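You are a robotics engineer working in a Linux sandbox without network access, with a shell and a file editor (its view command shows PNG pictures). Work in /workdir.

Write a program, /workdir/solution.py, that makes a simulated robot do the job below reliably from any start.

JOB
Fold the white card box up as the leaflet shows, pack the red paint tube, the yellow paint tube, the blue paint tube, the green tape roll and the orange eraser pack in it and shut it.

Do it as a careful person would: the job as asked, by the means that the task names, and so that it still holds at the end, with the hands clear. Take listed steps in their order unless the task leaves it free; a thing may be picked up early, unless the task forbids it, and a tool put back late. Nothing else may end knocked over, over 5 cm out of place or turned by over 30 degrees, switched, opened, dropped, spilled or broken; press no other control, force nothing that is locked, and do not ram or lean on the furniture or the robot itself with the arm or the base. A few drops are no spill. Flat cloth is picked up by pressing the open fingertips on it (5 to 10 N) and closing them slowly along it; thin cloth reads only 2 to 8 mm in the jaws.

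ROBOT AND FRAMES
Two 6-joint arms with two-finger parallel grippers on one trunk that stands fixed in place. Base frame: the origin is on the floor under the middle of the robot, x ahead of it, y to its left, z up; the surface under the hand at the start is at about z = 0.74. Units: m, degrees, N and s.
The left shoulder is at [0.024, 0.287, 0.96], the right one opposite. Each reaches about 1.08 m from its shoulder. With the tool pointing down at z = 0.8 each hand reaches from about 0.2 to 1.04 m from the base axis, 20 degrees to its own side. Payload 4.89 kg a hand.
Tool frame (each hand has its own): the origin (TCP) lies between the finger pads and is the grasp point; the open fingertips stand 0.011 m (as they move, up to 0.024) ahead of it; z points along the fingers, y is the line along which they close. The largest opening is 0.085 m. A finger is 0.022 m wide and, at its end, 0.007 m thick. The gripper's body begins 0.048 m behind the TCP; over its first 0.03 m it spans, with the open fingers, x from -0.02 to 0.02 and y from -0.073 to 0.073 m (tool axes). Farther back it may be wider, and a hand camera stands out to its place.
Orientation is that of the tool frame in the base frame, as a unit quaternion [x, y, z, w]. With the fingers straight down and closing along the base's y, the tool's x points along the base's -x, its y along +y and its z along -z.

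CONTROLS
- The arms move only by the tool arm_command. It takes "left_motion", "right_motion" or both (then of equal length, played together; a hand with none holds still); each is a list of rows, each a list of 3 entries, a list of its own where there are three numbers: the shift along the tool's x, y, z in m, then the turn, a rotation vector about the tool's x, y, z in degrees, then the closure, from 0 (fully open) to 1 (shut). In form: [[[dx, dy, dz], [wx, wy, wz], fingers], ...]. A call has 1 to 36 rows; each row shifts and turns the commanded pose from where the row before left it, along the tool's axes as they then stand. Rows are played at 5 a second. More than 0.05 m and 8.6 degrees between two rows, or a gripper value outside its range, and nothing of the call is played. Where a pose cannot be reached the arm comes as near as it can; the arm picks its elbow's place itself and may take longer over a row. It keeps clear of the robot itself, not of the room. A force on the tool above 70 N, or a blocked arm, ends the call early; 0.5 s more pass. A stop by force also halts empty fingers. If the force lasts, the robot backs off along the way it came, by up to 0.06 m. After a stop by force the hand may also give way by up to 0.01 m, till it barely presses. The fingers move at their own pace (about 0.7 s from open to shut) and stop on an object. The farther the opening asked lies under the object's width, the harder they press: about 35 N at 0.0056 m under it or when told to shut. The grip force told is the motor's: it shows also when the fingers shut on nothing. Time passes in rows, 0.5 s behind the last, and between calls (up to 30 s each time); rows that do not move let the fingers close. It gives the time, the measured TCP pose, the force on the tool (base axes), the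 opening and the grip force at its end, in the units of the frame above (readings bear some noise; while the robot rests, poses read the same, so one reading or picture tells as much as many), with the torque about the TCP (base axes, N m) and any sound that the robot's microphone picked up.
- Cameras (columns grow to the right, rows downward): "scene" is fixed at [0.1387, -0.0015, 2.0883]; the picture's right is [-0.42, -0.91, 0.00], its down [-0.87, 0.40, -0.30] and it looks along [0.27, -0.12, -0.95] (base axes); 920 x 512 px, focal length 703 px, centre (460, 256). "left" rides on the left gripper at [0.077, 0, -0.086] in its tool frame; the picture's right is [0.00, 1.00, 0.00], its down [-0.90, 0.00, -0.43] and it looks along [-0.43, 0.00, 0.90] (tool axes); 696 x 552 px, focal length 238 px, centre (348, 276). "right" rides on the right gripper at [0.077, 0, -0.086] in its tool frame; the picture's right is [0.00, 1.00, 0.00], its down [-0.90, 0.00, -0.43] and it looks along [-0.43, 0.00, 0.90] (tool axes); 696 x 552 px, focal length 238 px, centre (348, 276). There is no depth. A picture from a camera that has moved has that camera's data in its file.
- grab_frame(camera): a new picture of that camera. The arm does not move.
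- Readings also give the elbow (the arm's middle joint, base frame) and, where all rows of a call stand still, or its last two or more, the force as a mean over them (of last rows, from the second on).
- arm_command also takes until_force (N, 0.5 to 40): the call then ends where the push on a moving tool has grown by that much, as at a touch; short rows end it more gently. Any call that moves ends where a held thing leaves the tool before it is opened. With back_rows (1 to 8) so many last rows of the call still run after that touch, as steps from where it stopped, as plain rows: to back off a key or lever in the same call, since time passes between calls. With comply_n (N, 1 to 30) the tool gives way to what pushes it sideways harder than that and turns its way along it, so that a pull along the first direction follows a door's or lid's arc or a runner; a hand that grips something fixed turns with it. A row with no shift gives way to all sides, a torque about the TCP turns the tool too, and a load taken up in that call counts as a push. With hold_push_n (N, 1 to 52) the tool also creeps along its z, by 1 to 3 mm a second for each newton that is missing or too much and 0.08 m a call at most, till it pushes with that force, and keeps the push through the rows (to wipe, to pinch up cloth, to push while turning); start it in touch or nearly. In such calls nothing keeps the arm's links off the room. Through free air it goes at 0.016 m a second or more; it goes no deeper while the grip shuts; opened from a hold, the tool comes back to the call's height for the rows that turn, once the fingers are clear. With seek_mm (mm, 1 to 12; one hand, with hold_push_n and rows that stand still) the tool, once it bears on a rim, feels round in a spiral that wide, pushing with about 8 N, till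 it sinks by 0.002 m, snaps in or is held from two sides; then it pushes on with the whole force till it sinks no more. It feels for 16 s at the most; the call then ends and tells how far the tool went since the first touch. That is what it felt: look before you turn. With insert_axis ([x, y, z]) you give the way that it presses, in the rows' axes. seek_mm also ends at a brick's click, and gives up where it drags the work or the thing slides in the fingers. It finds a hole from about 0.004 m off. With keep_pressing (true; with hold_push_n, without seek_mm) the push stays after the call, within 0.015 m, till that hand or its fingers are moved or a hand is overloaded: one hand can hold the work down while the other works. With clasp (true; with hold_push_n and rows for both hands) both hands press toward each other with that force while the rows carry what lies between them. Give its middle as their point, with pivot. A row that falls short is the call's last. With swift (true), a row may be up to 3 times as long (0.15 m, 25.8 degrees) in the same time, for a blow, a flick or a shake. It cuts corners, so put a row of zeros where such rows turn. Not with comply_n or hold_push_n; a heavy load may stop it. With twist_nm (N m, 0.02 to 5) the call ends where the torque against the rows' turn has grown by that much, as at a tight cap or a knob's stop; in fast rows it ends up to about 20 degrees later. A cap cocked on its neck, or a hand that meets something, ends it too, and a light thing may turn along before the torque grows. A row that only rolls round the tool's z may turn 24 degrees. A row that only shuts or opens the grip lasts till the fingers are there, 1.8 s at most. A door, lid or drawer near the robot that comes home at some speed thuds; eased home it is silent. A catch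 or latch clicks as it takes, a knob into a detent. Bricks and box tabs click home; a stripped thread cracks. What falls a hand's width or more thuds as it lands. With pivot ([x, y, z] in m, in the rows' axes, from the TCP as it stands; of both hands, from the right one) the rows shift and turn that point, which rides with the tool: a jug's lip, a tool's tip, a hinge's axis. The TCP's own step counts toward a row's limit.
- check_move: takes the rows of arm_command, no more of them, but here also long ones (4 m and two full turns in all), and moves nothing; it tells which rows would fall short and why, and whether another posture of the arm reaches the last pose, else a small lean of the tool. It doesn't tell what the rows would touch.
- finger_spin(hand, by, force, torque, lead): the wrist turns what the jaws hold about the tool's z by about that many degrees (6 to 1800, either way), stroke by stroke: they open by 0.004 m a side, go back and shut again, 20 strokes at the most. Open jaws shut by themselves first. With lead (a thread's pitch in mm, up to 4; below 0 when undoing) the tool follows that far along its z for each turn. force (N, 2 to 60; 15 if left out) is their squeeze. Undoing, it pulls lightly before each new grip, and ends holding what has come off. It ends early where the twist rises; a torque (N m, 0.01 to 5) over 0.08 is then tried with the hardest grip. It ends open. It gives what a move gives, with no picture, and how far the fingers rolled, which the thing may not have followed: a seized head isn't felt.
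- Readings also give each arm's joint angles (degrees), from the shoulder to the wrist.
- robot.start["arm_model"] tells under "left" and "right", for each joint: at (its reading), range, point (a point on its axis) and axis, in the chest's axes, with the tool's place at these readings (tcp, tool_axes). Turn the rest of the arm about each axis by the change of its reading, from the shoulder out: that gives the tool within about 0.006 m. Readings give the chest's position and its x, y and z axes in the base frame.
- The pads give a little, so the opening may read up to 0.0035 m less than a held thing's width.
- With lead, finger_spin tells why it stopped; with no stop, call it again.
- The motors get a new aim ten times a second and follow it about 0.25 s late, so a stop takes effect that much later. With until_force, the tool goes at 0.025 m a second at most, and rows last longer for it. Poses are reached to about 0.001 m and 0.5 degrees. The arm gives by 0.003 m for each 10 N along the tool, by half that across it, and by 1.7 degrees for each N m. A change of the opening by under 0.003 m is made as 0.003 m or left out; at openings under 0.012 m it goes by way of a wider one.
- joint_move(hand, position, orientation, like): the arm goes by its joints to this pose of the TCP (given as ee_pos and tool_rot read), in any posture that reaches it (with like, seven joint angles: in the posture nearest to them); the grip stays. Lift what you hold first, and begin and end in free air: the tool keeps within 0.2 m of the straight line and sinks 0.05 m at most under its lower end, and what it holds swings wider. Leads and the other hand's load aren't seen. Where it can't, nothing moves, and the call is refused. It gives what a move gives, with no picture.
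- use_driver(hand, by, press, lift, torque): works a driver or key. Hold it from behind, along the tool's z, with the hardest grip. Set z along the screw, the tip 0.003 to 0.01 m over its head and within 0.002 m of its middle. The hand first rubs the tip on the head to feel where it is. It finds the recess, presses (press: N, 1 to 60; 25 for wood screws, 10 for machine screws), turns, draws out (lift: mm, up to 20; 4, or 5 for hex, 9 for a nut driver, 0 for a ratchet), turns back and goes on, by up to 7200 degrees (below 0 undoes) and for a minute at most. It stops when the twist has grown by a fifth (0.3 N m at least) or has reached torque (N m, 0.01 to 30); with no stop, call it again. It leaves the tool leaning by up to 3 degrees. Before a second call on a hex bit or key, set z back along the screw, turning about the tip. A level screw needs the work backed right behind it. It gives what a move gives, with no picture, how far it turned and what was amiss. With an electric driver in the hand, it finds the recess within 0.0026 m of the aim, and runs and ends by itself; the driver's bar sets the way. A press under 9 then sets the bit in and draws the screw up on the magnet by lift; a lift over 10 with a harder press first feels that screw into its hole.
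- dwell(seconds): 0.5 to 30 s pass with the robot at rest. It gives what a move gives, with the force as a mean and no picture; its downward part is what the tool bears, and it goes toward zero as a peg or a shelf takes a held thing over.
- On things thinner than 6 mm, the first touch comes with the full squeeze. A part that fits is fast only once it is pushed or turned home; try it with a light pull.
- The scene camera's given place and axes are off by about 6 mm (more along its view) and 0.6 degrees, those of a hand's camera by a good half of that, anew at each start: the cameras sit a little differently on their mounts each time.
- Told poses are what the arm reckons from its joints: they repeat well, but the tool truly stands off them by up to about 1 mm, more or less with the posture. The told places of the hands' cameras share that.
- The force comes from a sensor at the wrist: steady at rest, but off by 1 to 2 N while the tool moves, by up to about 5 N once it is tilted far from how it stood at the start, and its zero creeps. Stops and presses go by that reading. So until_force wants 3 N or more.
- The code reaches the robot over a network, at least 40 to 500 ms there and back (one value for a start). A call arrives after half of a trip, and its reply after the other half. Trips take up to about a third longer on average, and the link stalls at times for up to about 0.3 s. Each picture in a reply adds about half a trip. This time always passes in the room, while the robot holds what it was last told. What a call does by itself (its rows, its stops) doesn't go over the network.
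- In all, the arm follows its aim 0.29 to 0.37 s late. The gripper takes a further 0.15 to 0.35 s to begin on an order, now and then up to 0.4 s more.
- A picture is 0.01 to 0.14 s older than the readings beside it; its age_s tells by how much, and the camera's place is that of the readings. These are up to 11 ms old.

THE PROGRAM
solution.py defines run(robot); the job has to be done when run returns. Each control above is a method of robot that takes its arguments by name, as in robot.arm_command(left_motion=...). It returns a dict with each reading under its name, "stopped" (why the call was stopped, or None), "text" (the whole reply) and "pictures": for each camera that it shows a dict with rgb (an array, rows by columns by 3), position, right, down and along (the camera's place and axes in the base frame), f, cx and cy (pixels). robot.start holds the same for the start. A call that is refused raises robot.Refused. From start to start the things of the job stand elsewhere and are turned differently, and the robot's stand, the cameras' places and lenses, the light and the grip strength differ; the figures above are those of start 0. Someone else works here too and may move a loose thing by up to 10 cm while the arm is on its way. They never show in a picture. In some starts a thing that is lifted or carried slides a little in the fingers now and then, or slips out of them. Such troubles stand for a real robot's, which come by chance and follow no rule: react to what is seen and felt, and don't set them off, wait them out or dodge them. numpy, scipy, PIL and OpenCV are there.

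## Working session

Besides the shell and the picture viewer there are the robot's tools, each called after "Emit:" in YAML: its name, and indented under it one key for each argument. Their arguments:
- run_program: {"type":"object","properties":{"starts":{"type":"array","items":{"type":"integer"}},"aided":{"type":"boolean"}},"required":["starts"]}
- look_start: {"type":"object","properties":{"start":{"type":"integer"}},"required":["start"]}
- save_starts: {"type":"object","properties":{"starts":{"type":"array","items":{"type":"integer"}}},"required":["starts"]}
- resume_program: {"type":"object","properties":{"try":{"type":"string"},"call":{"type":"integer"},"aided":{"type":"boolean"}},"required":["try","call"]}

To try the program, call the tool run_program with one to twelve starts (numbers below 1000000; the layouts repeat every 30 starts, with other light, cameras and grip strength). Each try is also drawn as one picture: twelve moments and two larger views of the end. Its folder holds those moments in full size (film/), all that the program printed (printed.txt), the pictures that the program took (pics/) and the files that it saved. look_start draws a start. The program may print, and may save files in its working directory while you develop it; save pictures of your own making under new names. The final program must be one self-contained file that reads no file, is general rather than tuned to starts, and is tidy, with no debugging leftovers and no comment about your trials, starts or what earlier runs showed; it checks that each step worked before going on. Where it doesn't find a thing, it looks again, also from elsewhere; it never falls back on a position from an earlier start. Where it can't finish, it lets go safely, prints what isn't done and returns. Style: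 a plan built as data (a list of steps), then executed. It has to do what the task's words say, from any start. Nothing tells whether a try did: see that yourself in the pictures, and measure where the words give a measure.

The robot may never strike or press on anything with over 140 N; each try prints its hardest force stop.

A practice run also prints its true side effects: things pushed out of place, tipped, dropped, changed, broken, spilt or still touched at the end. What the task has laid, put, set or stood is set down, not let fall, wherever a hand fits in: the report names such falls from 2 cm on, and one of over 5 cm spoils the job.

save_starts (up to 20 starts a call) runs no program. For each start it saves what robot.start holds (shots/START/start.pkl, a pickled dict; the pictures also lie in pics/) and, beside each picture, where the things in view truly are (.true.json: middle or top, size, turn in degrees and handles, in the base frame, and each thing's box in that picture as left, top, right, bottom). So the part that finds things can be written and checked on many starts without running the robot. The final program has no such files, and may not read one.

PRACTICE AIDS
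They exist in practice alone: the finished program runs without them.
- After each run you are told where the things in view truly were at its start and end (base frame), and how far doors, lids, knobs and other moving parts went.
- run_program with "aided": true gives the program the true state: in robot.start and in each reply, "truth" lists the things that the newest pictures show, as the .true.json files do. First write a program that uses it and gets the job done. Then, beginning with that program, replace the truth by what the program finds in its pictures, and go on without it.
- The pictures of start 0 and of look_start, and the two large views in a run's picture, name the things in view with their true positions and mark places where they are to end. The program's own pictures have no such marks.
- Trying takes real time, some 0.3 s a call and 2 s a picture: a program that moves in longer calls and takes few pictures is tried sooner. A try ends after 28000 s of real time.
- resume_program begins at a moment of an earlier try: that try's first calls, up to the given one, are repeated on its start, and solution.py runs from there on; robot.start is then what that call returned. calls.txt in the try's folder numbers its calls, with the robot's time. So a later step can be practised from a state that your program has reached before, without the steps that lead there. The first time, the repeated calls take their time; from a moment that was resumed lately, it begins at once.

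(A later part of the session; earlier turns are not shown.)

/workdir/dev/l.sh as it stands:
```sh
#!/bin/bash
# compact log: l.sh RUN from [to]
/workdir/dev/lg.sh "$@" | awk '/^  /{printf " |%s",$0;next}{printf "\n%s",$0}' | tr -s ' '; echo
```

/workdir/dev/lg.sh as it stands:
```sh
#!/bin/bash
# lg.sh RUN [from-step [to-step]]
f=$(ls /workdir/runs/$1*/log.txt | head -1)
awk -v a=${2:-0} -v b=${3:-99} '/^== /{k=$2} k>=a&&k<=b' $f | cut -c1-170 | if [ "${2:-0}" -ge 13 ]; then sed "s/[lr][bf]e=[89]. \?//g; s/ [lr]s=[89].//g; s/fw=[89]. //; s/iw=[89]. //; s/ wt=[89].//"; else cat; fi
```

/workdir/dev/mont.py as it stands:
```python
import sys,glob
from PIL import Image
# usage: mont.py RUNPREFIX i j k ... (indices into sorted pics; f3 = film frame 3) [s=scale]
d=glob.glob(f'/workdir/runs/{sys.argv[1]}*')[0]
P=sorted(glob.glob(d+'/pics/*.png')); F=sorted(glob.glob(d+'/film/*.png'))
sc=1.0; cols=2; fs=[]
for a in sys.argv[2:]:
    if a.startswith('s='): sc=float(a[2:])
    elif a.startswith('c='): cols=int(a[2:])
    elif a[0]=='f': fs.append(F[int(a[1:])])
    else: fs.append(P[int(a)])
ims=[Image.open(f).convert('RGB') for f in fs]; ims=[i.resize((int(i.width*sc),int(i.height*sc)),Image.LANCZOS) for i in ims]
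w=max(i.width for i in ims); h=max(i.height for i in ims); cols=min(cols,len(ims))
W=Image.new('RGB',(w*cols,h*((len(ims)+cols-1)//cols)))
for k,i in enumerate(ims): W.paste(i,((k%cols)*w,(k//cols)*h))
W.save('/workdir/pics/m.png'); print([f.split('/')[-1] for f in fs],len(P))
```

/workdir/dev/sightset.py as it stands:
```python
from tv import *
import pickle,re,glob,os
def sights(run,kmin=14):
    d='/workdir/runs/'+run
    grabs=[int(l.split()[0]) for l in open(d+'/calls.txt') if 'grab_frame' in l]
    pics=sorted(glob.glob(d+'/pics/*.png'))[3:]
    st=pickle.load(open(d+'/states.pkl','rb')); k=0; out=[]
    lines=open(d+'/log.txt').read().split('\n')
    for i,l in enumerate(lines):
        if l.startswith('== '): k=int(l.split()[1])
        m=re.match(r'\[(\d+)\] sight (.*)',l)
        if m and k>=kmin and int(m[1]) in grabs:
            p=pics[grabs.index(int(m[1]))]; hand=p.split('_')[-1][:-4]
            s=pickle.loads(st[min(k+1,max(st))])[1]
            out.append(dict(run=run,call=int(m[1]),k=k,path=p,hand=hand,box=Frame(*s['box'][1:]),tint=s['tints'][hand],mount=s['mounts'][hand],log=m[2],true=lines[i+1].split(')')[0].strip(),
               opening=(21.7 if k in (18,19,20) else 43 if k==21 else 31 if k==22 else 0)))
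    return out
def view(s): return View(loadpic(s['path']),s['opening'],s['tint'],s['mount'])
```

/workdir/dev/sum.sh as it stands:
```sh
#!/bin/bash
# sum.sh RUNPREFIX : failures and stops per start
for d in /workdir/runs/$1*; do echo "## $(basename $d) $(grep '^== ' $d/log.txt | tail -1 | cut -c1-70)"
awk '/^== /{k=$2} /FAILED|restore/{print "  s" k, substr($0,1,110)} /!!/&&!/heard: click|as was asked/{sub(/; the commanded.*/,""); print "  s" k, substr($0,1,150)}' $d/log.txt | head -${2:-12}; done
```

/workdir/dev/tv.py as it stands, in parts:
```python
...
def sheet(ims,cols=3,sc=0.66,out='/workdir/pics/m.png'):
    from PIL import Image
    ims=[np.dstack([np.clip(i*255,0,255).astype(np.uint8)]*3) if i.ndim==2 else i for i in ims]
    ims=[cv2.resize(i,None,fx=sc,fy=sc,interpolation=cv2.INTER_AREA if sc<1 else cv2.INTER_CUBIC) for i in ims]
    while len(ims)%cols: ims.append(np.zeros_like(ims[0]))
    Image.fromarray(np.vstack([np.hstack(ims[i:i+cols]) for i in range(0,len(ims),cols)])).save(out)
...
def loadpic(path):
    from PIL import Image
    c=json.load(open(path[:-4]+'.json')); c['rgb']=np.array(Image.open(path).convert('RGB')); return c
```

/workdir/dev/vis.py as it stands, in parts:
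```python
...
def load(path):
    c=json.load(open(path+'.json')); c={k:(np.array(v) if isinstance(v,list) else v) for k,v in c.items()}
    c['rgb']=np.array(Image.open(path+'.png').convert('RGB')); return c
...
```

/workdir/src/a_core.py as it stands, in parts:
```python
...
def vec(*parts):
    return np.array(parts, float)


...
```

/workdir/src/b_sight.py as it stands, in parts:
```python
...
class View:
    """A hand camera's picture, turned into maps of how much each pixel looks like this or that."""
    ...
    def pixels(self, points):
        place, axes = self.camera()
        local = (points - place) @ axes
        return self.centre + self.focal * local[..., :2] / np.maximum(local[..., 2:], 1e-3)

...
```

Emit:
run_program:
  starts: [29,9,11,12,13,14]
  aided: true

```text
start 29: the program ran to its end; ended at 897 s after 449 calls; force stops 0; side effects: none; picture: runs/068_start29/film.png
truly, at the start (base frame, m): white card box middle [0.627, 0.048, 0.741], turned 79.0 degrees; red paint tube middle [0.396, 0.295, 0.75], turned 77.0 degrees; white card box inside top [0.626, 0.048, 0.743], turned 79.0 degrees; yellow paint tube middle [0.796, 0.211, 0.75], turned 110.0 degrees; blue paint tube middle [0.528, 0.276, 0.75], turned -81.0 degrees; green tape roll middle [0.6, -0.188, 0.749], turned -84.0 degrees; orange eraser pack middle [0.449, -0.132, 0.749], turned 84.0 degrees; white card box left side middle [0.604, -0.069, 0.741], turned to 0.0 degrees (shut 90.0, open 0.0); white card box left front ear middle [0.697, -0.087, 0.741], turned to -0.0 degrees (shut 90.0, open 0.0); white card box left back ear middle [0.515, -0.051, 0.741], turned to 0.0 degrees (shut 90.0, open 0.0); leather washer middle [0.535, 0.412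, 0.758], turned 90.0 degrees; leather washer middle [0.585, 0.412, 0.758], turned 90.0 degrees; white card box right back ear middle [0.561, 0.182, 0.741], turned to 0.0 degrees (shut 90.0, open 0.0); brass post bar middle [0.642, 0.412, 0.778], turned -90.0 degrees; white card box right lid wing middle [0.471, 0.19, 0.741], turned to 0.0 degrees (shut 90.0, open 0.0); brass thumb nut middle [0.485, 0.412, 0.754], turned 90.0 degrees
truly, at the end (base frame, m): white card box middle [0.451, -0.014, 0.741], turned -90.0 degrees; red paint tube middle [0.451, 0.054, 0.753], turned 0.0 degrees; white card box inside top [0.453, -0.014, 0.743], turned -90.0 degrees; yellow paint tube middle [0.456, 0.015, 0.753], turned -179.0 degrees; blue paint tube middle [0.45, -0.075, 0.753], turned -1.0 degrees; green tape roll middle [0.491, -0.03, 0.752], turned 4.0 degrees; orange eraser pack middle [0.43, -0.031, 0.752], turned 90.0 degrees; orange journal section middle [0.423, 0.555, 0.756], turned -90.0 degrees; brass thumb nut middle [0.435, 0.412, 0.754], turned 90.0 degrees; purple journal section middle [0.511, 0.555, 0.756], turned -90.0 degrees; brass thumb nut middle [0.485, 0.412, 0.754], turned 90.0 degrees; leather washer middle [0.535, 0.412, 0.758], turned 90.0 degrees; drying rest middle [0.555, 0.555, 0.747], turned -90.0 degrees; fittings board middle [0.545, 0.412, 0.749], turned -90.0 degrees; leather washer middle [0.585, 0.412, 0.758], turned 90.0 degrees; red journal section middle [0.599, 0.555, 0.756], turned -90.0 degrees
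truly, parts that move: white card box left side turns from 90 (shut) to 0 (open) degrees: 0 at the start, 0 to 151.2 on the way, 89.6 at the end; white card box left front ear turns from 90 (shut) to 0 (open) degrees: -0 at the start, -47.1 to 153.7 on the way, 89.6 at the end; white card box left back ear turns from 90 (shut) to 0 (open) degrees: 0 at the start, -47 to 161 on the way, 89.4 at the end; white card box right back ear turns from 90 (shut) to 0 (open) degrees: 0 at the start, -46.8 to 158.8 on the way, 89.4 at the end; white card box right lid wing turns from 90 (shut) to 0 (open) degrees: 0 at the start, 0 to 164.3 on the way, 96.7 at the end; white card box front wall turns from 90 (shut) to 0 (open) degrees: -0 at the start, -0 to 92.1 on the way, 89.4 at the end; white card box back wall turns from 90 (shut) to 0 (open) degrees: -0 at the start, -0.2 to 90.7 on the way, 87.3 at the end; white card box wall top turns from 90 (shut) to 0 (open) degrees: -0 at the start, -0 to 98.2 on the way, 92.7 at the end

start 9: the program ran to its end; ended at 875 s after 450 calls; force stops 0; side effects: none; picture: runs/068_start9/film.png
truly, at the start (base frame, m): white card box middle [0.645, 0.111, 0.742], turned 64.0 degrees; red paint tube middle [0.451, 0.425, 0.75], turned -160.0 degrees; white card box inside top [0.644, 0.112, 0.743], turned 64.0 degrees; yellow paint tube middle [0.648, 0.396, 0.75], turned -62.0 degrees; blue paint tube middle [0.691, 0.294, 0.75], turned 36.0 degrees; green tape roll middle [0.666, -0.131, 0.749], turned -89.0 degrees; orange eraser pack middle [0.511, -0.125, 0.749], turned -29.0 degrees; leather washer middle [0.585, 0.512, 0.758], turned 90.0 degrees; leather washer middle [0.635, 0.512, 0.758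], turned 90.0 degrees; brass thumb nut middle [0.535, 0.512, 0.754], turned 90.0 degrees; fittings board middle [0.595, 0.512, 0.749], turned -90.0 degrees; brass post bar middle [0.692, 0.512, 0.778], turned -90.0 degrees; brass thumb nut middle [0.485, 0.512, 0.754], turned 90.0 degrees; white card box right lid wing middle [0.529, 0.287, 0.742], turned to 0.0 degrees (shut 90.0, open 0.0); white card box right back ear middle [0.614, 0.258, 0.742], turned to 0.0 degrees (shut 90.0, open 0.0); white card box left side middle [0.594, 0.004, 0.742], turned to 0.0 degrees (shut 90.0, open 0.0)
truly, at the end (base frame, m): white card box middle [0.486, 0.057, 0.741], turned -89.0 degrees; red paint tube middle [0.489, 0.125, 0.753], turned -178.0 degrees; white card box inside top [0.487, 0.057, 0.743], turned -89.0 degrees; yellow paint tube middle [0.485, 0.086, 0.753], turned 1.0 degrees; blue paint tube middle [0.486, -0.004, 0.753], turned 1.0 degrees; green tape roll middle [0.526, 0.041, 0.752], turned -10.0 degrees; orange eraser pack middle [0.464, 0.038, 0.752], turned 91.0 degrees; brass thumb nut middle [0.485, 0.512, 0.754], turned 90.0 degrees; brass thumb nut middle [0.535, 0.512, 0.754], turned 90.0 degrees; orange journal section middle [0.473, 0.655, 0.756], turned -90.0 degrees; leather washer middle [0.585, 0.512, 0.758], turned 90.0 degrees; fittings board middle [0.595, 0.512, 0.749], turned -90.0 degrees; purple journal section middle [0.561, 0.655, 0.756], turned -90.0 degrees; leather washer middle [0.635, 0.512, 0.758], turned 90.0 degrees; drying rest middle [0.605, 0.655, 0.747], turned -90.0 degrees; brass post bar middle [0.692, 0.512, 0.778], turned -90.0 degrees
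truly, parts that move: white card box right lid wing turns from 90 (shut) to 0 (open) degrees: 0 at the start, 0 to 163 on the way, 95.9 at the end; white card box right back ear turns from 90 (shut) to 0 (open) degrees: 0 at the start, -41.1 to 160.8 on the way, 89.4 at the end; white card box left side turns from 90 (shut) to 0 (open) degrees: 0 at the start, 0 to 148.6 on the way, 89.6 at the end; white card box lid turns from 90 (shut) to 0 (open) degrees: -0 at the start, -0 to 94 on the way, 94 at the end; white card box back wall turns from 90 (shut) to 0 (open) degrees: -0.1 at the start, -0.1 to 90.7 on the way, 87.3 at the end; white card box right side turns from 90 (shut) to 0 (open) degrees: 0 at the start, 0 to 149.8 on the way, 89.6 at the end; white card box lid flap turns from 90 (shut) to 0 (open) degrees: -0 at the start, -2.5 to 106.6 on the way, 85.5 at the end; white card box left front ear turns from 90 (shut) to 0 (open) degrees: 0 at the start, -36.7 to 155.7 on the way, 89.6 at the end

start 11: the program ran to its end; ended at 1064 s after 477 calls; force stops 0; side effects: none; picture: runs/068_start11/film.png
truly, at the start (base frame, m): white card box middle [0.563, -0.037, 0.741], turned -94.0 degrees; red paint tube middle [0.419, 0.091, 0.75], turned -110.0 degrees; white card box inside top [0.565, -0.037, 0.743], turned -94.0 degrees; yellow paint tube middle [0.729, 0.154, 0.75], turned -76.0 degrees; blue paint tube middle [0.626, 0.168, 0.75], turned 16.0 degrees; green tape roll middle [0.488, -0.287, 0.749], turned -179.0 degrees; orange eraser pack middle [0.615, -0.282, 0.749], turned 84.0 degrees; brass post bar middle [0.642, 0.312, 0.778], turned -90.0 degrees; leather washer middle [0.585, 0.312, 0.758],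 turned 90.0 degrees; leather washer middle [0.535, 0.312, 0.758], turned 90.0 degrees; fittings board middle [0.545, 0.312, 0.749], turned -90.0 degrees; white card box left back ear middle [0.661, 0.076, 0.741], turned to 0.0 degrees (shut 90.0, open 0.0); white card box left lid wing middle [0.751, 0.061, 0.741], turned to 0.0 degrees (shut 90.0, open 0.0); white card box right back ear middle [0.647, -0.161, 0.741], turned to 0.0 degrees (shut 90.0, open 0.0); white card box left side middle [0.57, 0.082, 0.741], turned to 0.0 degrees (shut 90.0, open 0.0); white card box right side middle [0.556, -0.156, 0.741], turned to -0.0 degrees (shut 90.0, open 0.0)
truly, at the end (base frame, m): white card box middle [0.452, -0.072, 0.741], turned -90.0 degrees; red paint tube middle [0.453, -0.005, 0.753], turned -1.0 degrees; white card box inside top [0.454, -0.072, 0.743], turned -90.0 degrees; yellow paint tube middle [0.452, -0.044, 0.753], turned -2.0 degrees; blue paint tube middle [0.454, -0.133, 0.753], turned 1.0 degrees; green tape roll middle [0.491, -0.089, 0.752], turned -89.0 degrees; orange eraser pack middle [0.43, -0.089, 0.752], turned 90.0 degrees; orange journal section middle [0.423, 0.455, 0.756], turned -90.0 degrees; purple journal section middle [0.511, 0.455, 0.756], turned -90.0 degrees; drying rest middle [0.555, 0.455, 0.747], turned -90.0 degrees; black back cover middle [0.43, 0.68, 0.756], turned -90.0 degrees; brass thumb nut middle [0.435, 0.312, 0.754], turned 90.0 degrees; drying rest middle [0.43, 0.68, 0.747], turned -90.0 degrees; red journal section middle [0.599, 0.455, 0.756], turned -90.0 degrees; brass thumb nut middle [0.485, 0.312, 0.754], turned 90.0 degrees; leather washer middle [0.535, 0.312, 0.758], turned 90.0 degrees
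truly, parts that move: white card box left back ear turns from 90 (shut) to 0 (open) degrees: 0 at the start, -47.8 to 159.4 on the way, 89.5 at the end; white card box left lid wing turns from 90 (shut) to 0 (open) degrees: 0 at the start, 0 to 161.7 on the way, 95.6 at the end; white card box right back ear turns from 90 (shut) to 0 (open) degrees: 0 at the start, -34.8 to 158.6 on the way, 89.4 at the end; white card box left side turns from 90 (shut) to 0 (open) degrees: 0 at the start, 0 to 151.4 on the way, 89.5 at the end; white card box right side turns from 90 (shut) to 0 (open) degrees: -0 at the start, -0 to 148.2 on the way, 89.3 at the end; white card box right front ear turns from 90 (shut) to 0 (open) degrees: -0 at the start, -34.9 to 152.8 on the way, 89.6 at the end; white card box front wall turns from 90 (shut) to 0 (open) degrees: -0 at the start, -0 to 92.5 on the way, 89.3 at the end; white card box back wall turns from 90 (shut) to 0 (open) degrees: -0 at the start, -0.2 to 90.7 on the way, 88 at the end
fold and lock the front wall: the edge slips off the finger

start 12: the program ran to its end; ended at 799 s after 428 calls; force stops 0; side effects: none; picture: runs/068_start12/film.png
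truly, at the start (base frame, m): white card box middle [0.562, 0.051, 0.741], turned -108.0 degrees; red paint tube middle [0.649, 0.238, 0.75], turned 138.0 degrees; white card box inside top [0.564, 0.05, 0.743], turned -108.0 degrees; yellow paint tube middle [0.503, 0.292, 0.75], turned -68.0 degrees; blue paint tube middle [0.776, 0.282, 0.75], turned 16.0 degrees; green tape roll middle [0.64, -0.215, 0.749], turned 117.0 degrees; orange eraser pack middle [0.82, -0.288, 0.749], turned 82.0 degrees; white card box right side middle [0.525, -0.062, 0.741], turned to 0.0 degrees (shut 90.0, open 0.0); white card box right back ear middle [0.611, -0.091, 0.741], turned to 0.0 degrees (shut 90.0, open 0.0); white card box right front ear middle [0.435, -0.033, 0.741], turned to -0.0 degrees (shut 90.0, open 0.0); white card box right lid wing middle [0.7, -0.11, 0.741], turned to 0.0 degrees (shut 90.0, open 0.0); brass thumb nut middle [0.585, 0.412, 0.754], turned 90.0 degrees; leather washer middle [0.635, 0.412, 0.758], turned 90.0 degrees; brass thumb nut middle [0.535, 0.412, 0.754], turned 90.0 degrees; white card box back wall middle [0.649, 0.022, 0.741], turned to -0.0 degrees (shut 90.0, open 0.0); leather washer middle [0.685, 0.412, 0.758], turned 90.0 degrees
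truly, at the end (base frame, m): white card box middle [0.538, -0.011, 0.741], turned -90.0 degrees; red paint tube middle [0.542, 0.056, 0.753], turned -179.0 degrees; white card box inside top [0.539, -0.012, 0.743], turned -90.0 degrees; yellow paint tube middle [0.536, 0.017, 0.753], turned 0.0 degrees; blue paint tube middle [0.465, 0.185, 0.75], turned 21.0 degrees; green tape roll middle [0.639, -0.256, 0.749], turned 116.0 degrees; orange eraser pack middle [0.82, -0.288, 0.749], turned 82.0 degrees; white card box lid flap middle [0.692, -0.012, 0.901], turned to 57.8 degrees (shut 90.0, open 0.0); white card box left lid wing middle [0.657, 0.078, 0.839], turned to 97.6 degrees (shut 90.0, open 0.0); white card box lid middle [0.67, -0.012, 0.829], turned to 17.5 degrees (shut 90.0, open 0.0); white card box right lid wing middle [0.656, -0.102, 0.839], turned to 96.1 degrees (shut 90.0, open 0.0); white card box wall top middle [0.471, -0.011, 0.787], turned to 83.4 degrees (shut 90.0, open 0.0); white card box inner wall middle [0.475, -0.011, 0.765], turned to 95.6 degrees (shut 90.0, open 0.0); white card box left back ear middle [0.602, 0.059, 0.764], turned to 92.7 degrees (shut 90.0, open 0.0); white card box left side middle [0.538, 0.085, 0.764], turned to 90.3 degrees (shut 90.0, open 0.0); white card box front wall middle [0.468, -0.011, 0.764], turned to 89.4 degrees (shut 90.0, open 0.0)
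truly, parts that move: white card box right side turns from 90 (shut) to 0 (open) degrees: 0 at the start, 0 to 150.5 on the way, 90.4 at the end; white card box right back ear turns from 90 (shut) to 0 (open) degrees: 0 at the start, -44 to 157.9 on the way, 92 at the end; white card box right front ear turns from 90 (shut) to 0 (open) degrees: -0 at the start, -44.1 to 150.6 on the way, 89.6 at the end; white card box right lid wing turns from 90 (shut) to 0 (open) degrees: 0 at the start, 0 to 162.9 on the way, 96.1 at the end; white card box back wall turns from 90 (shut) to 0 (open) degrees: -0 at the start, -0 to 90.6 on the way, 43.8 at the end; white card box left front ear turns from 90 (shut) to 0 (open) degrees: -0 at the start, -45.3 to 151.6 on the way, 89.6 at the end; white card box left side turns from 90 (shut) to 0 (open) degrees: 0 at the start, 0 to 150.8 on the way, 90.3 at the end; white card box front wall turns from 90 (shut) to 0 (open) degrees: -0 at the start, -0 to 91.6 on the way, 89.4 at the end
pack the blue paint tube: the blue paint tube slipped out
pack the blue paint tube: the blue paint tube is not found
pack the blue paint tube: the blue paint tube is not found
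pack the blue paint tube: the blue paint tube is not found
Not done: pack the blue paint tube; pack the green tape roll; pack the orange eraser pack; check that all five things are in the box; shut the lid; take the hands away

start 13: the program ran to its end; ended at 902 s after 432 calls; force stops 0; side effects: none; picture: runs/068_start13/film.png
truly, at the start (base frame, m): white card box middle [0.511, -0.004, 0.741], turned -94.0 degrees; red paint tube middle [0.638, 0.181, 0.75], turned 157.0 degrees; white card box inside top [0.512, -0.004, 0.743], turned -94.0 degrees; yellow paint tube middle [0.404, 0.292, 0.75], turned 119.0 degrees; blue paint tube middle [0.637, 0.34, 0.75], turned -8.0 degrees; green tape roll middle [0.477, -0.246, 0.749], turned 87.0 degrees; orange eraser pack middle [0.399, -0.174, 0.749], turned -151.0 degrees; brass post bar middle [0.642, 0.462, 0.778], turned -90.0 degrees; leather washer middle [0.585, 0.462, 0.758], turned 90.0 degrees; leather washer middle [0.535, 0.462, 0.758], turned 90.0 degrees; white card box right back ear middle [0.593, -0.13, 0.741], turned to 0.0 degrees (shut 90.0, open 0.0); white card box right lid wing middle [0.683, -0.127, 0.741], turned to 0.0 degrees (shut 90.0, open 0.0); fittings board middle [0.545, 0.462, 0.749], turned -90.0 degrees; brass thumb nut middle [0.485, 0.462, 0.754], turned 90.0 degrees; white card box right side middle [0.502, -0.123, 0.741], turned to 0.0 degrees (shut 90.0, open 0.0); white card box left back ear middle [0.611, 0.107, 0.741], turned to 0.0 degrees (shut 90.0, open 0.0)
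truly, at the end (base frame, m): white card box middle [0.449, 0.036, 0.741], turned -91.0 degrees; red paint tube middle [0.453, 0.101, 0.753], turned 176.0 degrees; white card box inside top [0.45, 0.036, 0.743], turned -91.0 degrees; yellow paint tube middle [0.448, 0.064, 0.753], turned 179.0 degrees; blue paint tube middle [0.446, -0.026, 0.753], turned -2.0 degrees; green tape roll middle [0.487, 0.019, 0.752], turned 168.0 degrees; orange eraser pack middle [0.426, 0.019, 0.752], turned -92.0 degrees; brass thumb nut middle [0.435, 0.462, 0.754], turned 90.0 degrees; brass thumb nut middle [0.485, 0.462, 0.754], turned 90.0 degrees; orange journal section middle [0.423, 0.605, 0.756], turned -90.0 degrees; leather washer middle [0.535, 0.462, 0.758], turned 90.0 degrees; purple journal section middle [0.511, 0.605, 0.756], turned -90.0 degrees; fittings board middle [0.545, 0.462, 0.749], turned -90.0 degrees; leather washer middle [0.585, 0.462, 0.758], turned 90.0 degrees; drying rest middle [0.555, 0.605, 0.747], turned -90.0 degrees; red journal section middle [0.599, 0.605, 0.756], turned -90.0 degrees
truly, parts that move: white card box right back ear turns from 90 (shut) to 0 (open) degrees: 0 at the start, -44.9 to 157.5 on the way, 89.4 at the end; white card box right lid wing turns from 90 (shut) to 0 (open) degrees: 0 at the start, 0 to 163 on the way, 95.8 at the end; white card box right side turns from 90 (shut) to 0 (open) degrees: 0 at the start, 0 to 150.7 on the way, 90.2 at the end; white card box left back ear turns from 90 (shut) to 0 (open) degrees: 0 at the start, -53.4 to 160.9 on the way, 89.4 at the end; white card box right front ear turns from 90 (shut) to 0 (open) degrees: -0 at the start, -44.9 to 151.3 on the way, 89.6 at the end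; white card box left side turns from 90 (shut) to 0 (open) degrees: 0 at the start, 0 to 153 on the way, 91.3 at the end; white card box front wall turns from 90 (shut) to 0 (open) degrees: -0 at the start, -0 to 91.7 on the way, 89.4 at the end; white card box back wall turns from 90 (shut) to 0 (open) degrees: -0 at the start, -0.1 to 89.5 on the way, 87.3 at the end

start 14: the program ran to its end; ended at 515 s after 215 calls; force stops 0; side effects: none; picture: runs/068_start14/film.png
truly, at the start (base frame, m): white card box middle [0.672, 0.092, 0.741], turned -82.0 degrees; red paint tube middle [0.508, 0.343, 0.75], turned -31.0 degrees; white card box inside top [0.674, 0.092, 0.743], turned -82.0 degrees; yellow paint tube middle [0.803, 0.292, 0.75], turned -173.0 degrees; blue paint tube middle [0.656, 0.393, 0.75], turned -4.0 degrees; green tape roll middle [0.644, -0.186, 0.749], turned 0.0 degrees; orange eraser pack middle [0.535, -0.131, 0.749], turned -40.0 degrees; leather washer middle [0.635, 0.512, 0.758], turned 90.0 degrees; brass thumb nut middle [0.585, 0.512, 0.754], turned 90.0 degrees; leather washer middle [0.685, 0.512, 0.758], turned 90.0 degrees; brass thumb nut middle [0.535, 0.512, 0.754], turned 90.0 degrees; fittings board middle [0.645, 0.512, 0.749], turned -90.0 degrees; white card box right front ear middle [0.595, -0.039, 0.741], turned to -0.0 degrees (shut 90.0, open 0.0); brass post bar middle [0.742, 0.512, 0.778], turned -90.0 degrees; white card box right side middle [0.689, -0.026, 0.741], turned to 0.0 degrees (shut 90.0, open 0.0); white card box inner wall middle [0.531, 0.072, 0.741], turned to 0.0 degrees (shut 90.0, open 0.0)
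truly, at the end (base frame, m): white card box middle [0.669, 0.092, 0.742], turned -81.0 degrees; red paint tube middle [0.508, 0.343, 0.75], turned -31.0 degrees; white card box inside top [0.671, 0.093, 0.743], turned -81.0 degrees; yellow paint tube middle [0.803, 0.292, 0.75], turned -173.0 degrees; blue paint tube middle [0.656, 0.393, 0.75], turned -4.0 degrees; green tape roll middle [0.644, -0.208, 0.749], turned -1.0 degrees; orange eraser pack middle [0.535, -0.207, 0.749], turned -40.0 degrees; white card box inner wall middle [0.531, 0.071, 0.76], turned to 0.4 degrees (shut 90.0, open 0.0); white card box left side middle [0.654, 0.191, 0.764], turned to 81.4 degrees (shut 90.0, open 0.0); white card box left back ear middle [0.721, 0.176, 0.767], turned to 93.8 degrees (shut 90.0, open 0.0); white card box wall top middle [0.554, 0.075, 0.751], turned to 10.9 degrees (shut 90.0, open 0.0); white card box left front ear middle [0.593, 0.153, 0.768], turned to 89.5 degrees (shut 90.0, open 0.0); white card box front wall middle [0.579, 0.079, 0.745], turned to 9.9 degrees (shut 90.0, open 0.0); white card box right front ear middle [0.615, 0.012, 0.768], turned to 89.8 degrees (shut 90.0, open 0.0); white card box back wall middle [0.76, 0.106, 0.742], turned to 0.0 degrees (shut 90.0, open 0.0); white card box right back ear middle [0.744, 0.028, 0.767], turned to 93.1 degrees (shut 90.0, open 0.0)
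truly, parts that move: white card box right front ear turns from 90 (shut) to 0 (open) degrees: -0 at the start, -46.6 to 153.5 on the way, 89.8 at the end; white card box right side turns from 90 (shut) to 0 (open) degrees: 0 at the start, 0 to 151.1 on the way, 81.8 at the end; white card box inner wall turns from 90 (shut) to 0 (open) degrees: 0 at the start, -1.4 to 10.4 on the way, 0.4 at the end; white card box left front ear turns from 90 (shut) to 0 (open) degrees: -0 at the start, -42.3 to 153.1 on the way, 89.5 at the end; white card box left side turns from 90 (shut) to 0 (open) degrees: 0 at the start, 0 to 150 on the way, 81.4 at the end; white card box left back ear turns from 90 (shut) to 0 (open) degrees: 0 at the start, -42.2 to 159.8 on the way, 93.8 at the end; white card box front wall turns from 90 (shut) to 0 (open) degrees: -0 at the start, -0 to 27.6 on the way, 9.9 at the end; white card box wall top turns from 90 (shut) to 0 (open) degrees: -0 at the start, -0 to 28.3 on the way, 10.9 at the end
fold and lock the front wall: the edge slips off the finger
fold and lock the front wall: the edge slips off the finger
fold and lock the front wall: the edge slips off the finger
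fold and lock the front wall: the edge slips off the finger
Not done: fold and lock the front wall; clear the way for the lid; square the tray up; stand the back wall and the lid up; fold the lid's left wing; fold the lid's right wing; fold the lid's flap; pack the red paint tube; pack the yellow paint tube; pack the blue paint tube; pack the green tape roll; pack the orange eraser pack; check that all five things are in the box; shut the lid; take the hands away
```

```bash
cd /workdir; dev/sum.sh 068
```

```text
## 068_start11 == 25 take the hands away @call 475 t=1058
  s11 [188] FAILED the edge slips off the finger
  s11 [222] !! stopped in row 3 (left hand): the held thing left the tool
  s11 [222] restore right
  s14 [272] restore left
  s16 [303] restore right
  s24 [466] !! stopped in row 5 (right hand): the held thing left the tool
## 068_start12 == 20 pack the blue paint tube @call 316 t=636
  s14 [218] restore left
  s16 [249] restore right
  s18 [288] restore right
  s20 [330] !! stopped in row 2 (left hand): the held thing left the tool
  s20 [330] FAILED the blue paint tube slipped out
  s20 [362] FAILED the blue paint tube is not found
  s20 [394] FAILED the blue paint tube is not found
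  s20 [426] FAILED the blue paint tube is not found
## 068_start13 == 25 take the hands away @call 430 t=897
  s14 [221] restore left
  s16 [252] restore right
  s24 [421] !! stopped in row 5 (right hand): the held thing left the tool
## 068_start14 == 11 fold and lock the front wall @call 136 t=320
  s11 [154] FAILED the edge slips off the finger
  s11 [173] FAILED the edge slips off the finger
  s11 [193] FAILED the edge slips off the finger
  s11 [213] FAILED the edge slips off the finger
## 068_start29 == 25 take the hands away @call 447 t=892
  s11 [194] !! stopped in row 3 (right hand): the held thing left the tool
  s11 [194] restore left
  s14 [241] restore left
  s16 [272] restore right
  s24 [438] !! stopped in row 5 (right hand): the held thing left the tool
## 068_start9 == 25 take the hands away @call 448 t=871
  s11 [189] !! stopped in row 19 (right hand): the held thing left the tool
  s11 [189] restore left
  s11 [196] !! stopped in row 3 (right hand): the held thing left the tool
  s11 [196] restore left
  s11 [199] restore left
  s11 [200] !! stopped in row 2 (right hand): the held thing left the tool
  s14 [245] restore left
  s16 [276] restore right
  s24 [439] !! stopped in row 4 (right hand): the held thing left the tool
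```

```bash
cd /workdir; for s in 14 11 29 9 12 13; do echo "# $s"; dev/l.sh 068_start$s 11 12 | grep -E "\] (feel|hinge|first|second|bare|FAILED|front up|waited)" | sed -E 's/(lbe|lfe|ls|rbe|rfe|rs)=[0-9]+ ?//g; s/true \([^)]*\)//' | cut -c1-130 | head -13; done
```

```text
# 14
[147] feel 3.5 r tip(0.4 -175.9 -0.4) e(0.4 -3.6 0.1) F(0.3 -10.5 5.5) w0.0
[147] hinge [ 0. -69.1 1.5]
[148] first r tip(0.5 -153.9 43.1) e(0.4 0.2 -1.1) F(-0.2 0.7 0.2) w0.0 |  iw=-1 wt=9
[150] feel 3.5 r tip(0.6 -174.5 -0.4) e(0.7 -2.3 0.1) F(0.4 -7.9 5.0) w0.0
[150] hinge [ 0. -68. 1.5]
[151] first r tip(0.4 -153.7 43.1) e(0.5 -0.8 -1.1) F(-1.1 -1.9 0.6) w0.0 |  fw=15 iw=10 wt=28
[153] feel 3.5 r tip(-0.5 -174.4 -0.5) e(-0.5 -3.5 0.0) F(-0.8 -9.2 4.7) w0.0
[153] hinge [ 0. -67.9 1.5]
[154] first r tip(-0.1 -153.1 44.2) e(-0.0 -0.4 -0.0) F(0.0 -1.4 0.5) w0.0 |  fw=20 iw=8 wt=24
[154] FAILED the edge slips off the finger
[166] feel 3.5 r tip(0.6 -174.5 -0.5) e(0.4 -2.7 0.0) F(0.6 -9.6 3.7) w0.0
[166] hinge [ 0. -68.2 1.5]
[167] first r tip(-0.1 -153.0 44.2) e(-0.2 0.2 -0.0) F(-0.0 -0.8 -0.1) w0.0 |  fw=23 iw=7 wt=22
# 11
[181] feel 3.5 l tip(0.0 -176.1 -0.2) e(-0.1 -4.1 0.3) F(1.1 -13.0 5.0) w0.0
[181] hinge [ -0. -69.6 1.5]
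[182] first l tip(-0.2 -154.1 43.9) e(-0.2 0.4 -0.3) F(0.7 -0.6 0.0) w0.0 |  iw=-1 wt=10
[184] feel 3.5 l tip(-0.4 -175.0 0.1) e(-0.5 -2.5 0.6) F(0.4 -8.1 1.2) w0.0
[184] hinge [ 0. -68.6 1.5]
[185] first l tip(-0.8 -153.8 44.5) e(-0.9 -0.3 0.3) F(-0.6 -1.8 -1.3) w0.0 |  fw=17 iw=10 wt=27
[187] feel 3.5 l tip(-0.7 -174.4 -0.3) e(-0.8 -2.9 0.2) F(0.7 -9.7 3.7) w0.0
[187] hinge [ 0. -68. 1.5]
[188] first l tip(-1.0 -152.9 43.8) e(-1.0 -0.1 -0.4) F(-0.8 -2.3 -1.8) w0.0 |  fw=22 iw=7 wt=24
[188] FAILED the edge slips off the finger
[209] feel 3.5 l tip(-0.6 -174.9 -0.2) e(-0.5 -2.9 0.3) F(0.2 -10.3 4.2) w0.0
[209] hinge [ -0. -68.4 1.5]
[210] first l tip(-0.3 -153.1 44.1) e(-0.3 0.2 -0.1) F(1.0 -2.6 -0.6) w0.0 |  fw=24 iw=6 wt=22
# 29
[174] feel 3.5 r tip(-0.2 -175.1 -0.6) e(-0.2 -3.1 -0.1) F(0.9 -10.7 0.6) w0.0
[174] hinge [ 0. -68.6 1.5]
[175] first r tip(-0.0 -153.8 43.6) e(-0.0 -0.3 -0.6) F(-0.2 -1.2 -0.1) w0.0 |  iw=-1 wt=6
[177] feel 3.5 r tip(0.4 -174.7 -0.5) e(0.3 -3.1 0.0) F(0.6 -8.4 0.6) w0.0
[177] hinge [ 0. -68.2 1.5]
[178] first r tip(0.2 -154.9 44.7) e(0.2 -1.7 0.5) F(-0.0 -5.7 0.7) w0.0 |  fw=16 iw=11 wt=25
[180] second r tip(0.8 -139.0 55.5) e(0.8 -0.5 -0.1) F(-0.7 -3.2 -1.5) w0.0 |  fw=32 iw=9 wt=22
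[185] front up r tip(-24.6 -76.6 79.9) e(-0.6 0.5 -0.5) F(0.5 -3.2 -0.1) w0.0 |  fw=81 iw=6 wt=18
[187] bare 0.9574468085106383 1.0 |  fw=81 iw=6 wt=18
[199] waited r tip(-24.1 -66.3 5.6) e(0.0 -0.3 0.1) F(-3.0 0.0 0.1) w9.6 |  fw=90 iw=109 wt=71
# 9
[174] feel 3.5 r tip(-0.2 -174.6 0.9) e(-0.4 -2.5 1.4) F(-0.4 -6.0 -0.6) w0.0
[174] hinge [ 0. -68. 1.5]
[175] first r tip(0.1 -152.6 44.6) e(-0.0 0.4 0.4) F(0.3 -0.1 0.1) w0.0 |  iw=-1 wt=5
[177] feel 3.5 r tip(0.6 -174.7 1.0) e(0.4 -3.6 1.5) F(1.2 -8.7 -0.3) w0.0
[177] hinge [ -0. -68.1 1.5]
[178] first r tip(0.1 -155.6 45.3) e(-0.1 -2.5 1.1) F(-0.5 -6.6 1.0) w0.0 |  fw=15 iw=13 wt=24
[180] second r tip(-0.0 -139.1 54.9) e(-0.1 -0.7 -0.6) F(-0.2 -2.1 -1.4) w0.0 |  fw=33 iw=9 wt=20
[185] front up r tip(-24.4 -77.3 80.8) e(-0.6 -0.2 0.4) F(0.4 -2.6 -1.1) w0.0 |  fw=81 iw=6 wt=17
[187] bare 0.974290780141844 1.0 |  fw=81 iw=6 wt=17
[203] waited r tip(-24.2 -66.4 5.3) e(-0.2 -0.4 -0.2) F(-0.4 -1.4 -0.4) w9.2 |  fw=90 iw=99 wt=81
# 12
[157] feel 3.5 l tip(0.1 -174.6 -0.4) e(0.1 -2.6 0.1) F(0.2 -8.7 3.9) w0.0
[157] hinge [ -0. -68.1 1.5]
[158] first l tip(-0.6 -155.2 44.0) e(-0.5 -2.1 -0.2) F(-0.8 -7.5 2.6) w0.0 |  fw=9 iw=15 wt=29
[160] second l tip(-0.3 -139.3 55.9) e(-0.3 -0.9 0.4) F(-2.3 -3.2 0.3) w0.0 |  fw=28 iw=10 wt=26
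[165] front up l tip(-24.2 -77.3 80.8) e(-0.2 -0.2 0.4) F(-0.8 -2.5 1.0) w0.0 |  fw=78 iw=6 wt=20
[167] bare 0.949468085106383 1.0 |  fw=78 iw=6 wt=20
[177] waited l tip(-24.2 -65.9 5.9) e(-0.2 0.0 0.4) F(0.6 -1.9 -1.9) w9.1 |  fw=90 iw=105 wt=75
# 13
[157] feel 3.5 l tip(-0.2 -175.6 0.2) e(-0.1 -3.6 0.7) F(1.2 -12.5 3.7) w0.0
[157] hinge [ 0. -69.1 1.5]
[158] first l tip(-0.7 -153.8 43.3) e(-0.7 0.2 -0.9) F(0.5 0.0 0.3) w0.0 |  iw=-1 wt=8
[160] feel 3.5 l tip(0.1 -174.4 0.0) e(0.1 -2.3 0.5) F(-0.8 -10.3 3.8) w0.0
[160] hinge [ 0. -67.9 1.5]
[161] first l tip(0.1 -154.1 43.9) e(0.0 -1.4 -0.3) F(0.4 -3.2 0.4) w0.0 |  fw=15 iw=11 wt=27
[163] second l tip(-0.1 -138.8 54.6) e(-0.2 -0.5 -0.9) F(1.2 -3.0 0.8) w0.0 |  fw=29 iw=10 wt=26
[168] front up l tip(-24.0 -77.5 80.3) e(0.0 -0.5 -0.1) F(0.9 -1.7 0.2) w0.0 |  fw=79 iw=6 wt=20
[170] bare 0.950354609929078 1.0 |  fw=79 iw=6 wt=20
[180] waited l tip(-23.8 -66.4 5.4) e(0.3 -0.5 -0.1) F(0.3 -2.9 0.0) w9.4 |  fw=90 iw=109 wt=72
```

```bash
cd /workdir; dev/l.sh 068_start12 20 | cut -c1-250 | head -14; ls runs/068_start12/pics/*.png | tail -14 | xargs -n1 basename | tr '\n' ' '
```

```text
== 20 pack the blue paint tube @call 316 t=636 | blu 120 (776.9 283.4 16.0) 0.44 true (-1.3 -1.1 0.0) z0 tilt0 | blu 58 (776.9 283.4 16.0) 0.42 true (-1.3 -1.1 0.0) z0 tilt0
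[327] gripped l tip(-294.7 238.2 2.0) e(0.0 -0.1 0.1) F(-0.6 0.1 0.4) w24.5 9.7 | blu (776.9 283.4 16.0) 0.42 true (-1.3 -1.1 -1.0) z0 tilt0
[328] lifted l tip(-294.6 238.0 37.9) e(0.1 -0.3 -0.0) F(-0.6 0.3 -1.3) w24.5 None | blu (776.9 283.4 16.0) 0.42 true (-2.2 -0.8 -1.0) z36 tilt0
[329] carried l tip(-180.8 0.1 35.8) e(-0.8 -0.1 -0.3) F(-0.6 0.8 -0.9) w24.5 None | blu (538.5 169.4 359.8) 0.42 true (-1.5 0.6 -1.8) z34 tilt0
[330] !! stopped in row 2 (left hand): the held thing left the tool; the commanded pose is now the measured one 
[330] FAILED the blue paint tube slipped out
[335] sight 0.4 n73/80 eig13 bare0.00 bloat0.13 rms0.16 | true (0.1 0.1 0.2) bw=44 llw=98 l=18 lf=58 rlw=96 | blu None 0.11 true | blu None 0.10 true | blu None 0.10 true 
[353] sight 0.4 n73/80 eig13 bare0.00 bloat-0.08 rms0.18 | true (0.4 0.2 0.2) bw=44 llw=98 l=18 lf=58 rlw=96 | blu None 0.03 true | blu None 0.02 true | blu None 0.02 true 
[362] FAILED the blue paint tube is not found
[367] sight 0.6 n72/80 eig13 bare0.00 bloat0.10 rms0.18 | true (-0.0 -0.1 0.2) bw=44 llw=98 l=18 lf=58 rlw=96 | blu None 0.11 true | blu None 0.10 true | blu None 0.10 true 
[385] sight 0.4 n73/80 eig13 bare0.00 bloat0.02 rms0.23 | true (0.3 0.1 0.2) bw=44 llw=98 l=18 lf=58 rlw=96 | blu None 0.03 true | blu None 0.02 true | blu None 0.03 true 
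[394] FAILED the blue paint tube is not found
[399] sight 0.4 n75/80 eig14 bare0.00 bloat0.19 rms0.21 | true (-0.1 -0.1 0.2) bw=44 llw=98 l=18 lf=58 rlw=96 | blu None 0.11 true | blu None 0.10 true | blu None 0.10 true 
438_left.png 441_left.png 444_left.png 449_left.png 452_left.png 454_right.png 457_left.png 459_right.png 462_left.png 465_right.png 468_left.png 471_left.png 474_left.png 477_left.png 
```

```bash
cd /workdir/dev; cat > /tmp/x.py <<'E'
from sightset import *
d='/workdir/runs/068_start12'
st=pickle.loads(pickle.load(open(d+'/states.pkl','rb'))[20])[1]
ims=[]
for n in ('452_left','457_left','462_left','474_left'):
    p=loadpic(f'{d}/pics/{n}.png'); h=n[4:]; v=View(p,0,st['tints'][h],st['mounts'][h])
    u=np.int32(v.pixels(vec(465,185,750))); print(n,u); u=np.clip(u,60,(636,492))
    ims+= [p['rgb'][u[1]-60:u[1]+60,u[0]-60:u[0]+60], v.layers['blue'][u[1]-60:u[1]+60,u[0]-60:u[0]+60]]
sheet(ims,4,2.5)
E
PYTHONPATH=/workdir/dev:$PYTHONPATH python3 /tmp/x.py
```

```text
452_left [300 260]
457_left [331 103]
462_left [382 296]
474_left [ 384 -118]
```

View /workdir/pics/m.png

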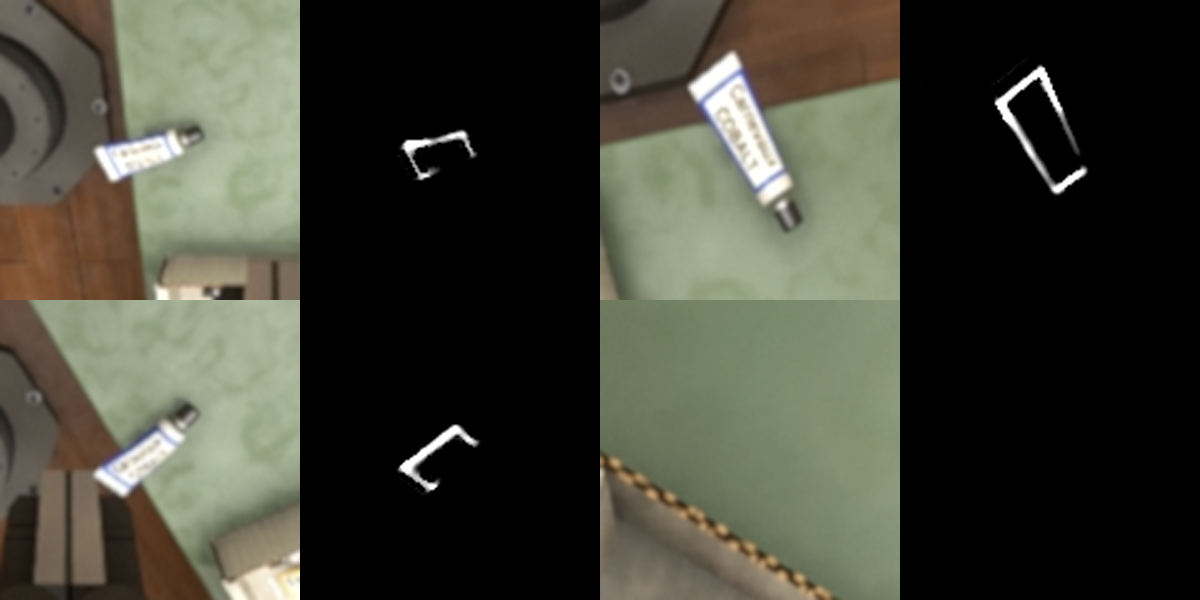

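```bash
cd /workdir; for d in runs/0[5-6]*; do [ -f $d/log.txt ] || continue; awk -v r=$(basename $d) '/carried|lifted|gripped/{last=$0; getline; last=last " " $0} /FAILED the .* slipped out/&&!/lid|flap/{print r, substr(last,1,150); want=$4; w=1; next} w&&/^ +(red|yel|blu|gre|ora) +\(/{print "     ->", $0; w=0}' $d/log.txt; done | tr -s ' ' | cut -c1-170 | tail -32; python3 dev/mont.py 068_start12 f8 f9 s=0.6 2>&1 | tail -1; grep -n "^32[89] \|^33[0-3] " runs/068_start12/calls.txt; grep room runs/068_start12/log.txt
```

```text
060_start10 [79] carried l tip(97.1 -7.3 35.0) e(0.0 0.0 0.0) F(0.3 0.4 0.5) w42.9 stopped in row 6 (left hand): the held thing left the tool; the commanded pose 
 -> red (652.7 365.2 298.0) 0.42 true (-0.5 0.6 -1.0) z0 tilt0
060_start10 [115] carried r tip(-185.9 -86.9 38.0) e(0.0 0.0 0.0) F(0.7 0.3 -0.5) w35.6 out of reach ora (439.7 337.2 278.0) 0.88 true (34.6 0.5 1.0) z37 
065_start24 [376] carried l tip(-238.3 13.4 36.4) e(0.0 0.0 0.0) F(-1.2 -0.3 1.1) w21.1 stopped in row 4 (left hand): the held thing left the tool; the commanded 
 -> yel (471.6 386.8 346.0) 0.58 true (-0.6 0.0 0.0) z0 tilt0
065_start24 [479] carried r tip(212.8 27.9 37.0) e(0.0 0.0 0.0) F(-0.0 0.4 -1.0) w30.4 stopped in row 15 (right hand): the held thing left the tool; the commanded
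 -> ora (505.6 -136.2 20.0) 0.78 true (-0.3 -1.9 0.0) z0 tilt0
068_start12 [329] carried l tip(-180.8 0.1 35.8) e(-0.8 -0.1 -0.3) F(-0.6 0.8 -0.9) w24.5 None blu (538.5 169.4 359.8) 0.42 true (-1.5 0.6 -1.8) z34 tilt0
['08_432s.png', '09_599s.png'] 85
328:328 654.8 s arm_command
329:329 657.5 s arm_command
330:330 658.7 s arm_command
331:331 659.7 s arm_command
332:332 661.2 s arm_command
333:333 664.2 s arm_command
[5] room [ 451.9 -348.6  963.9  383.4]
== 5 make room for the other folds @call 79 t=134
```

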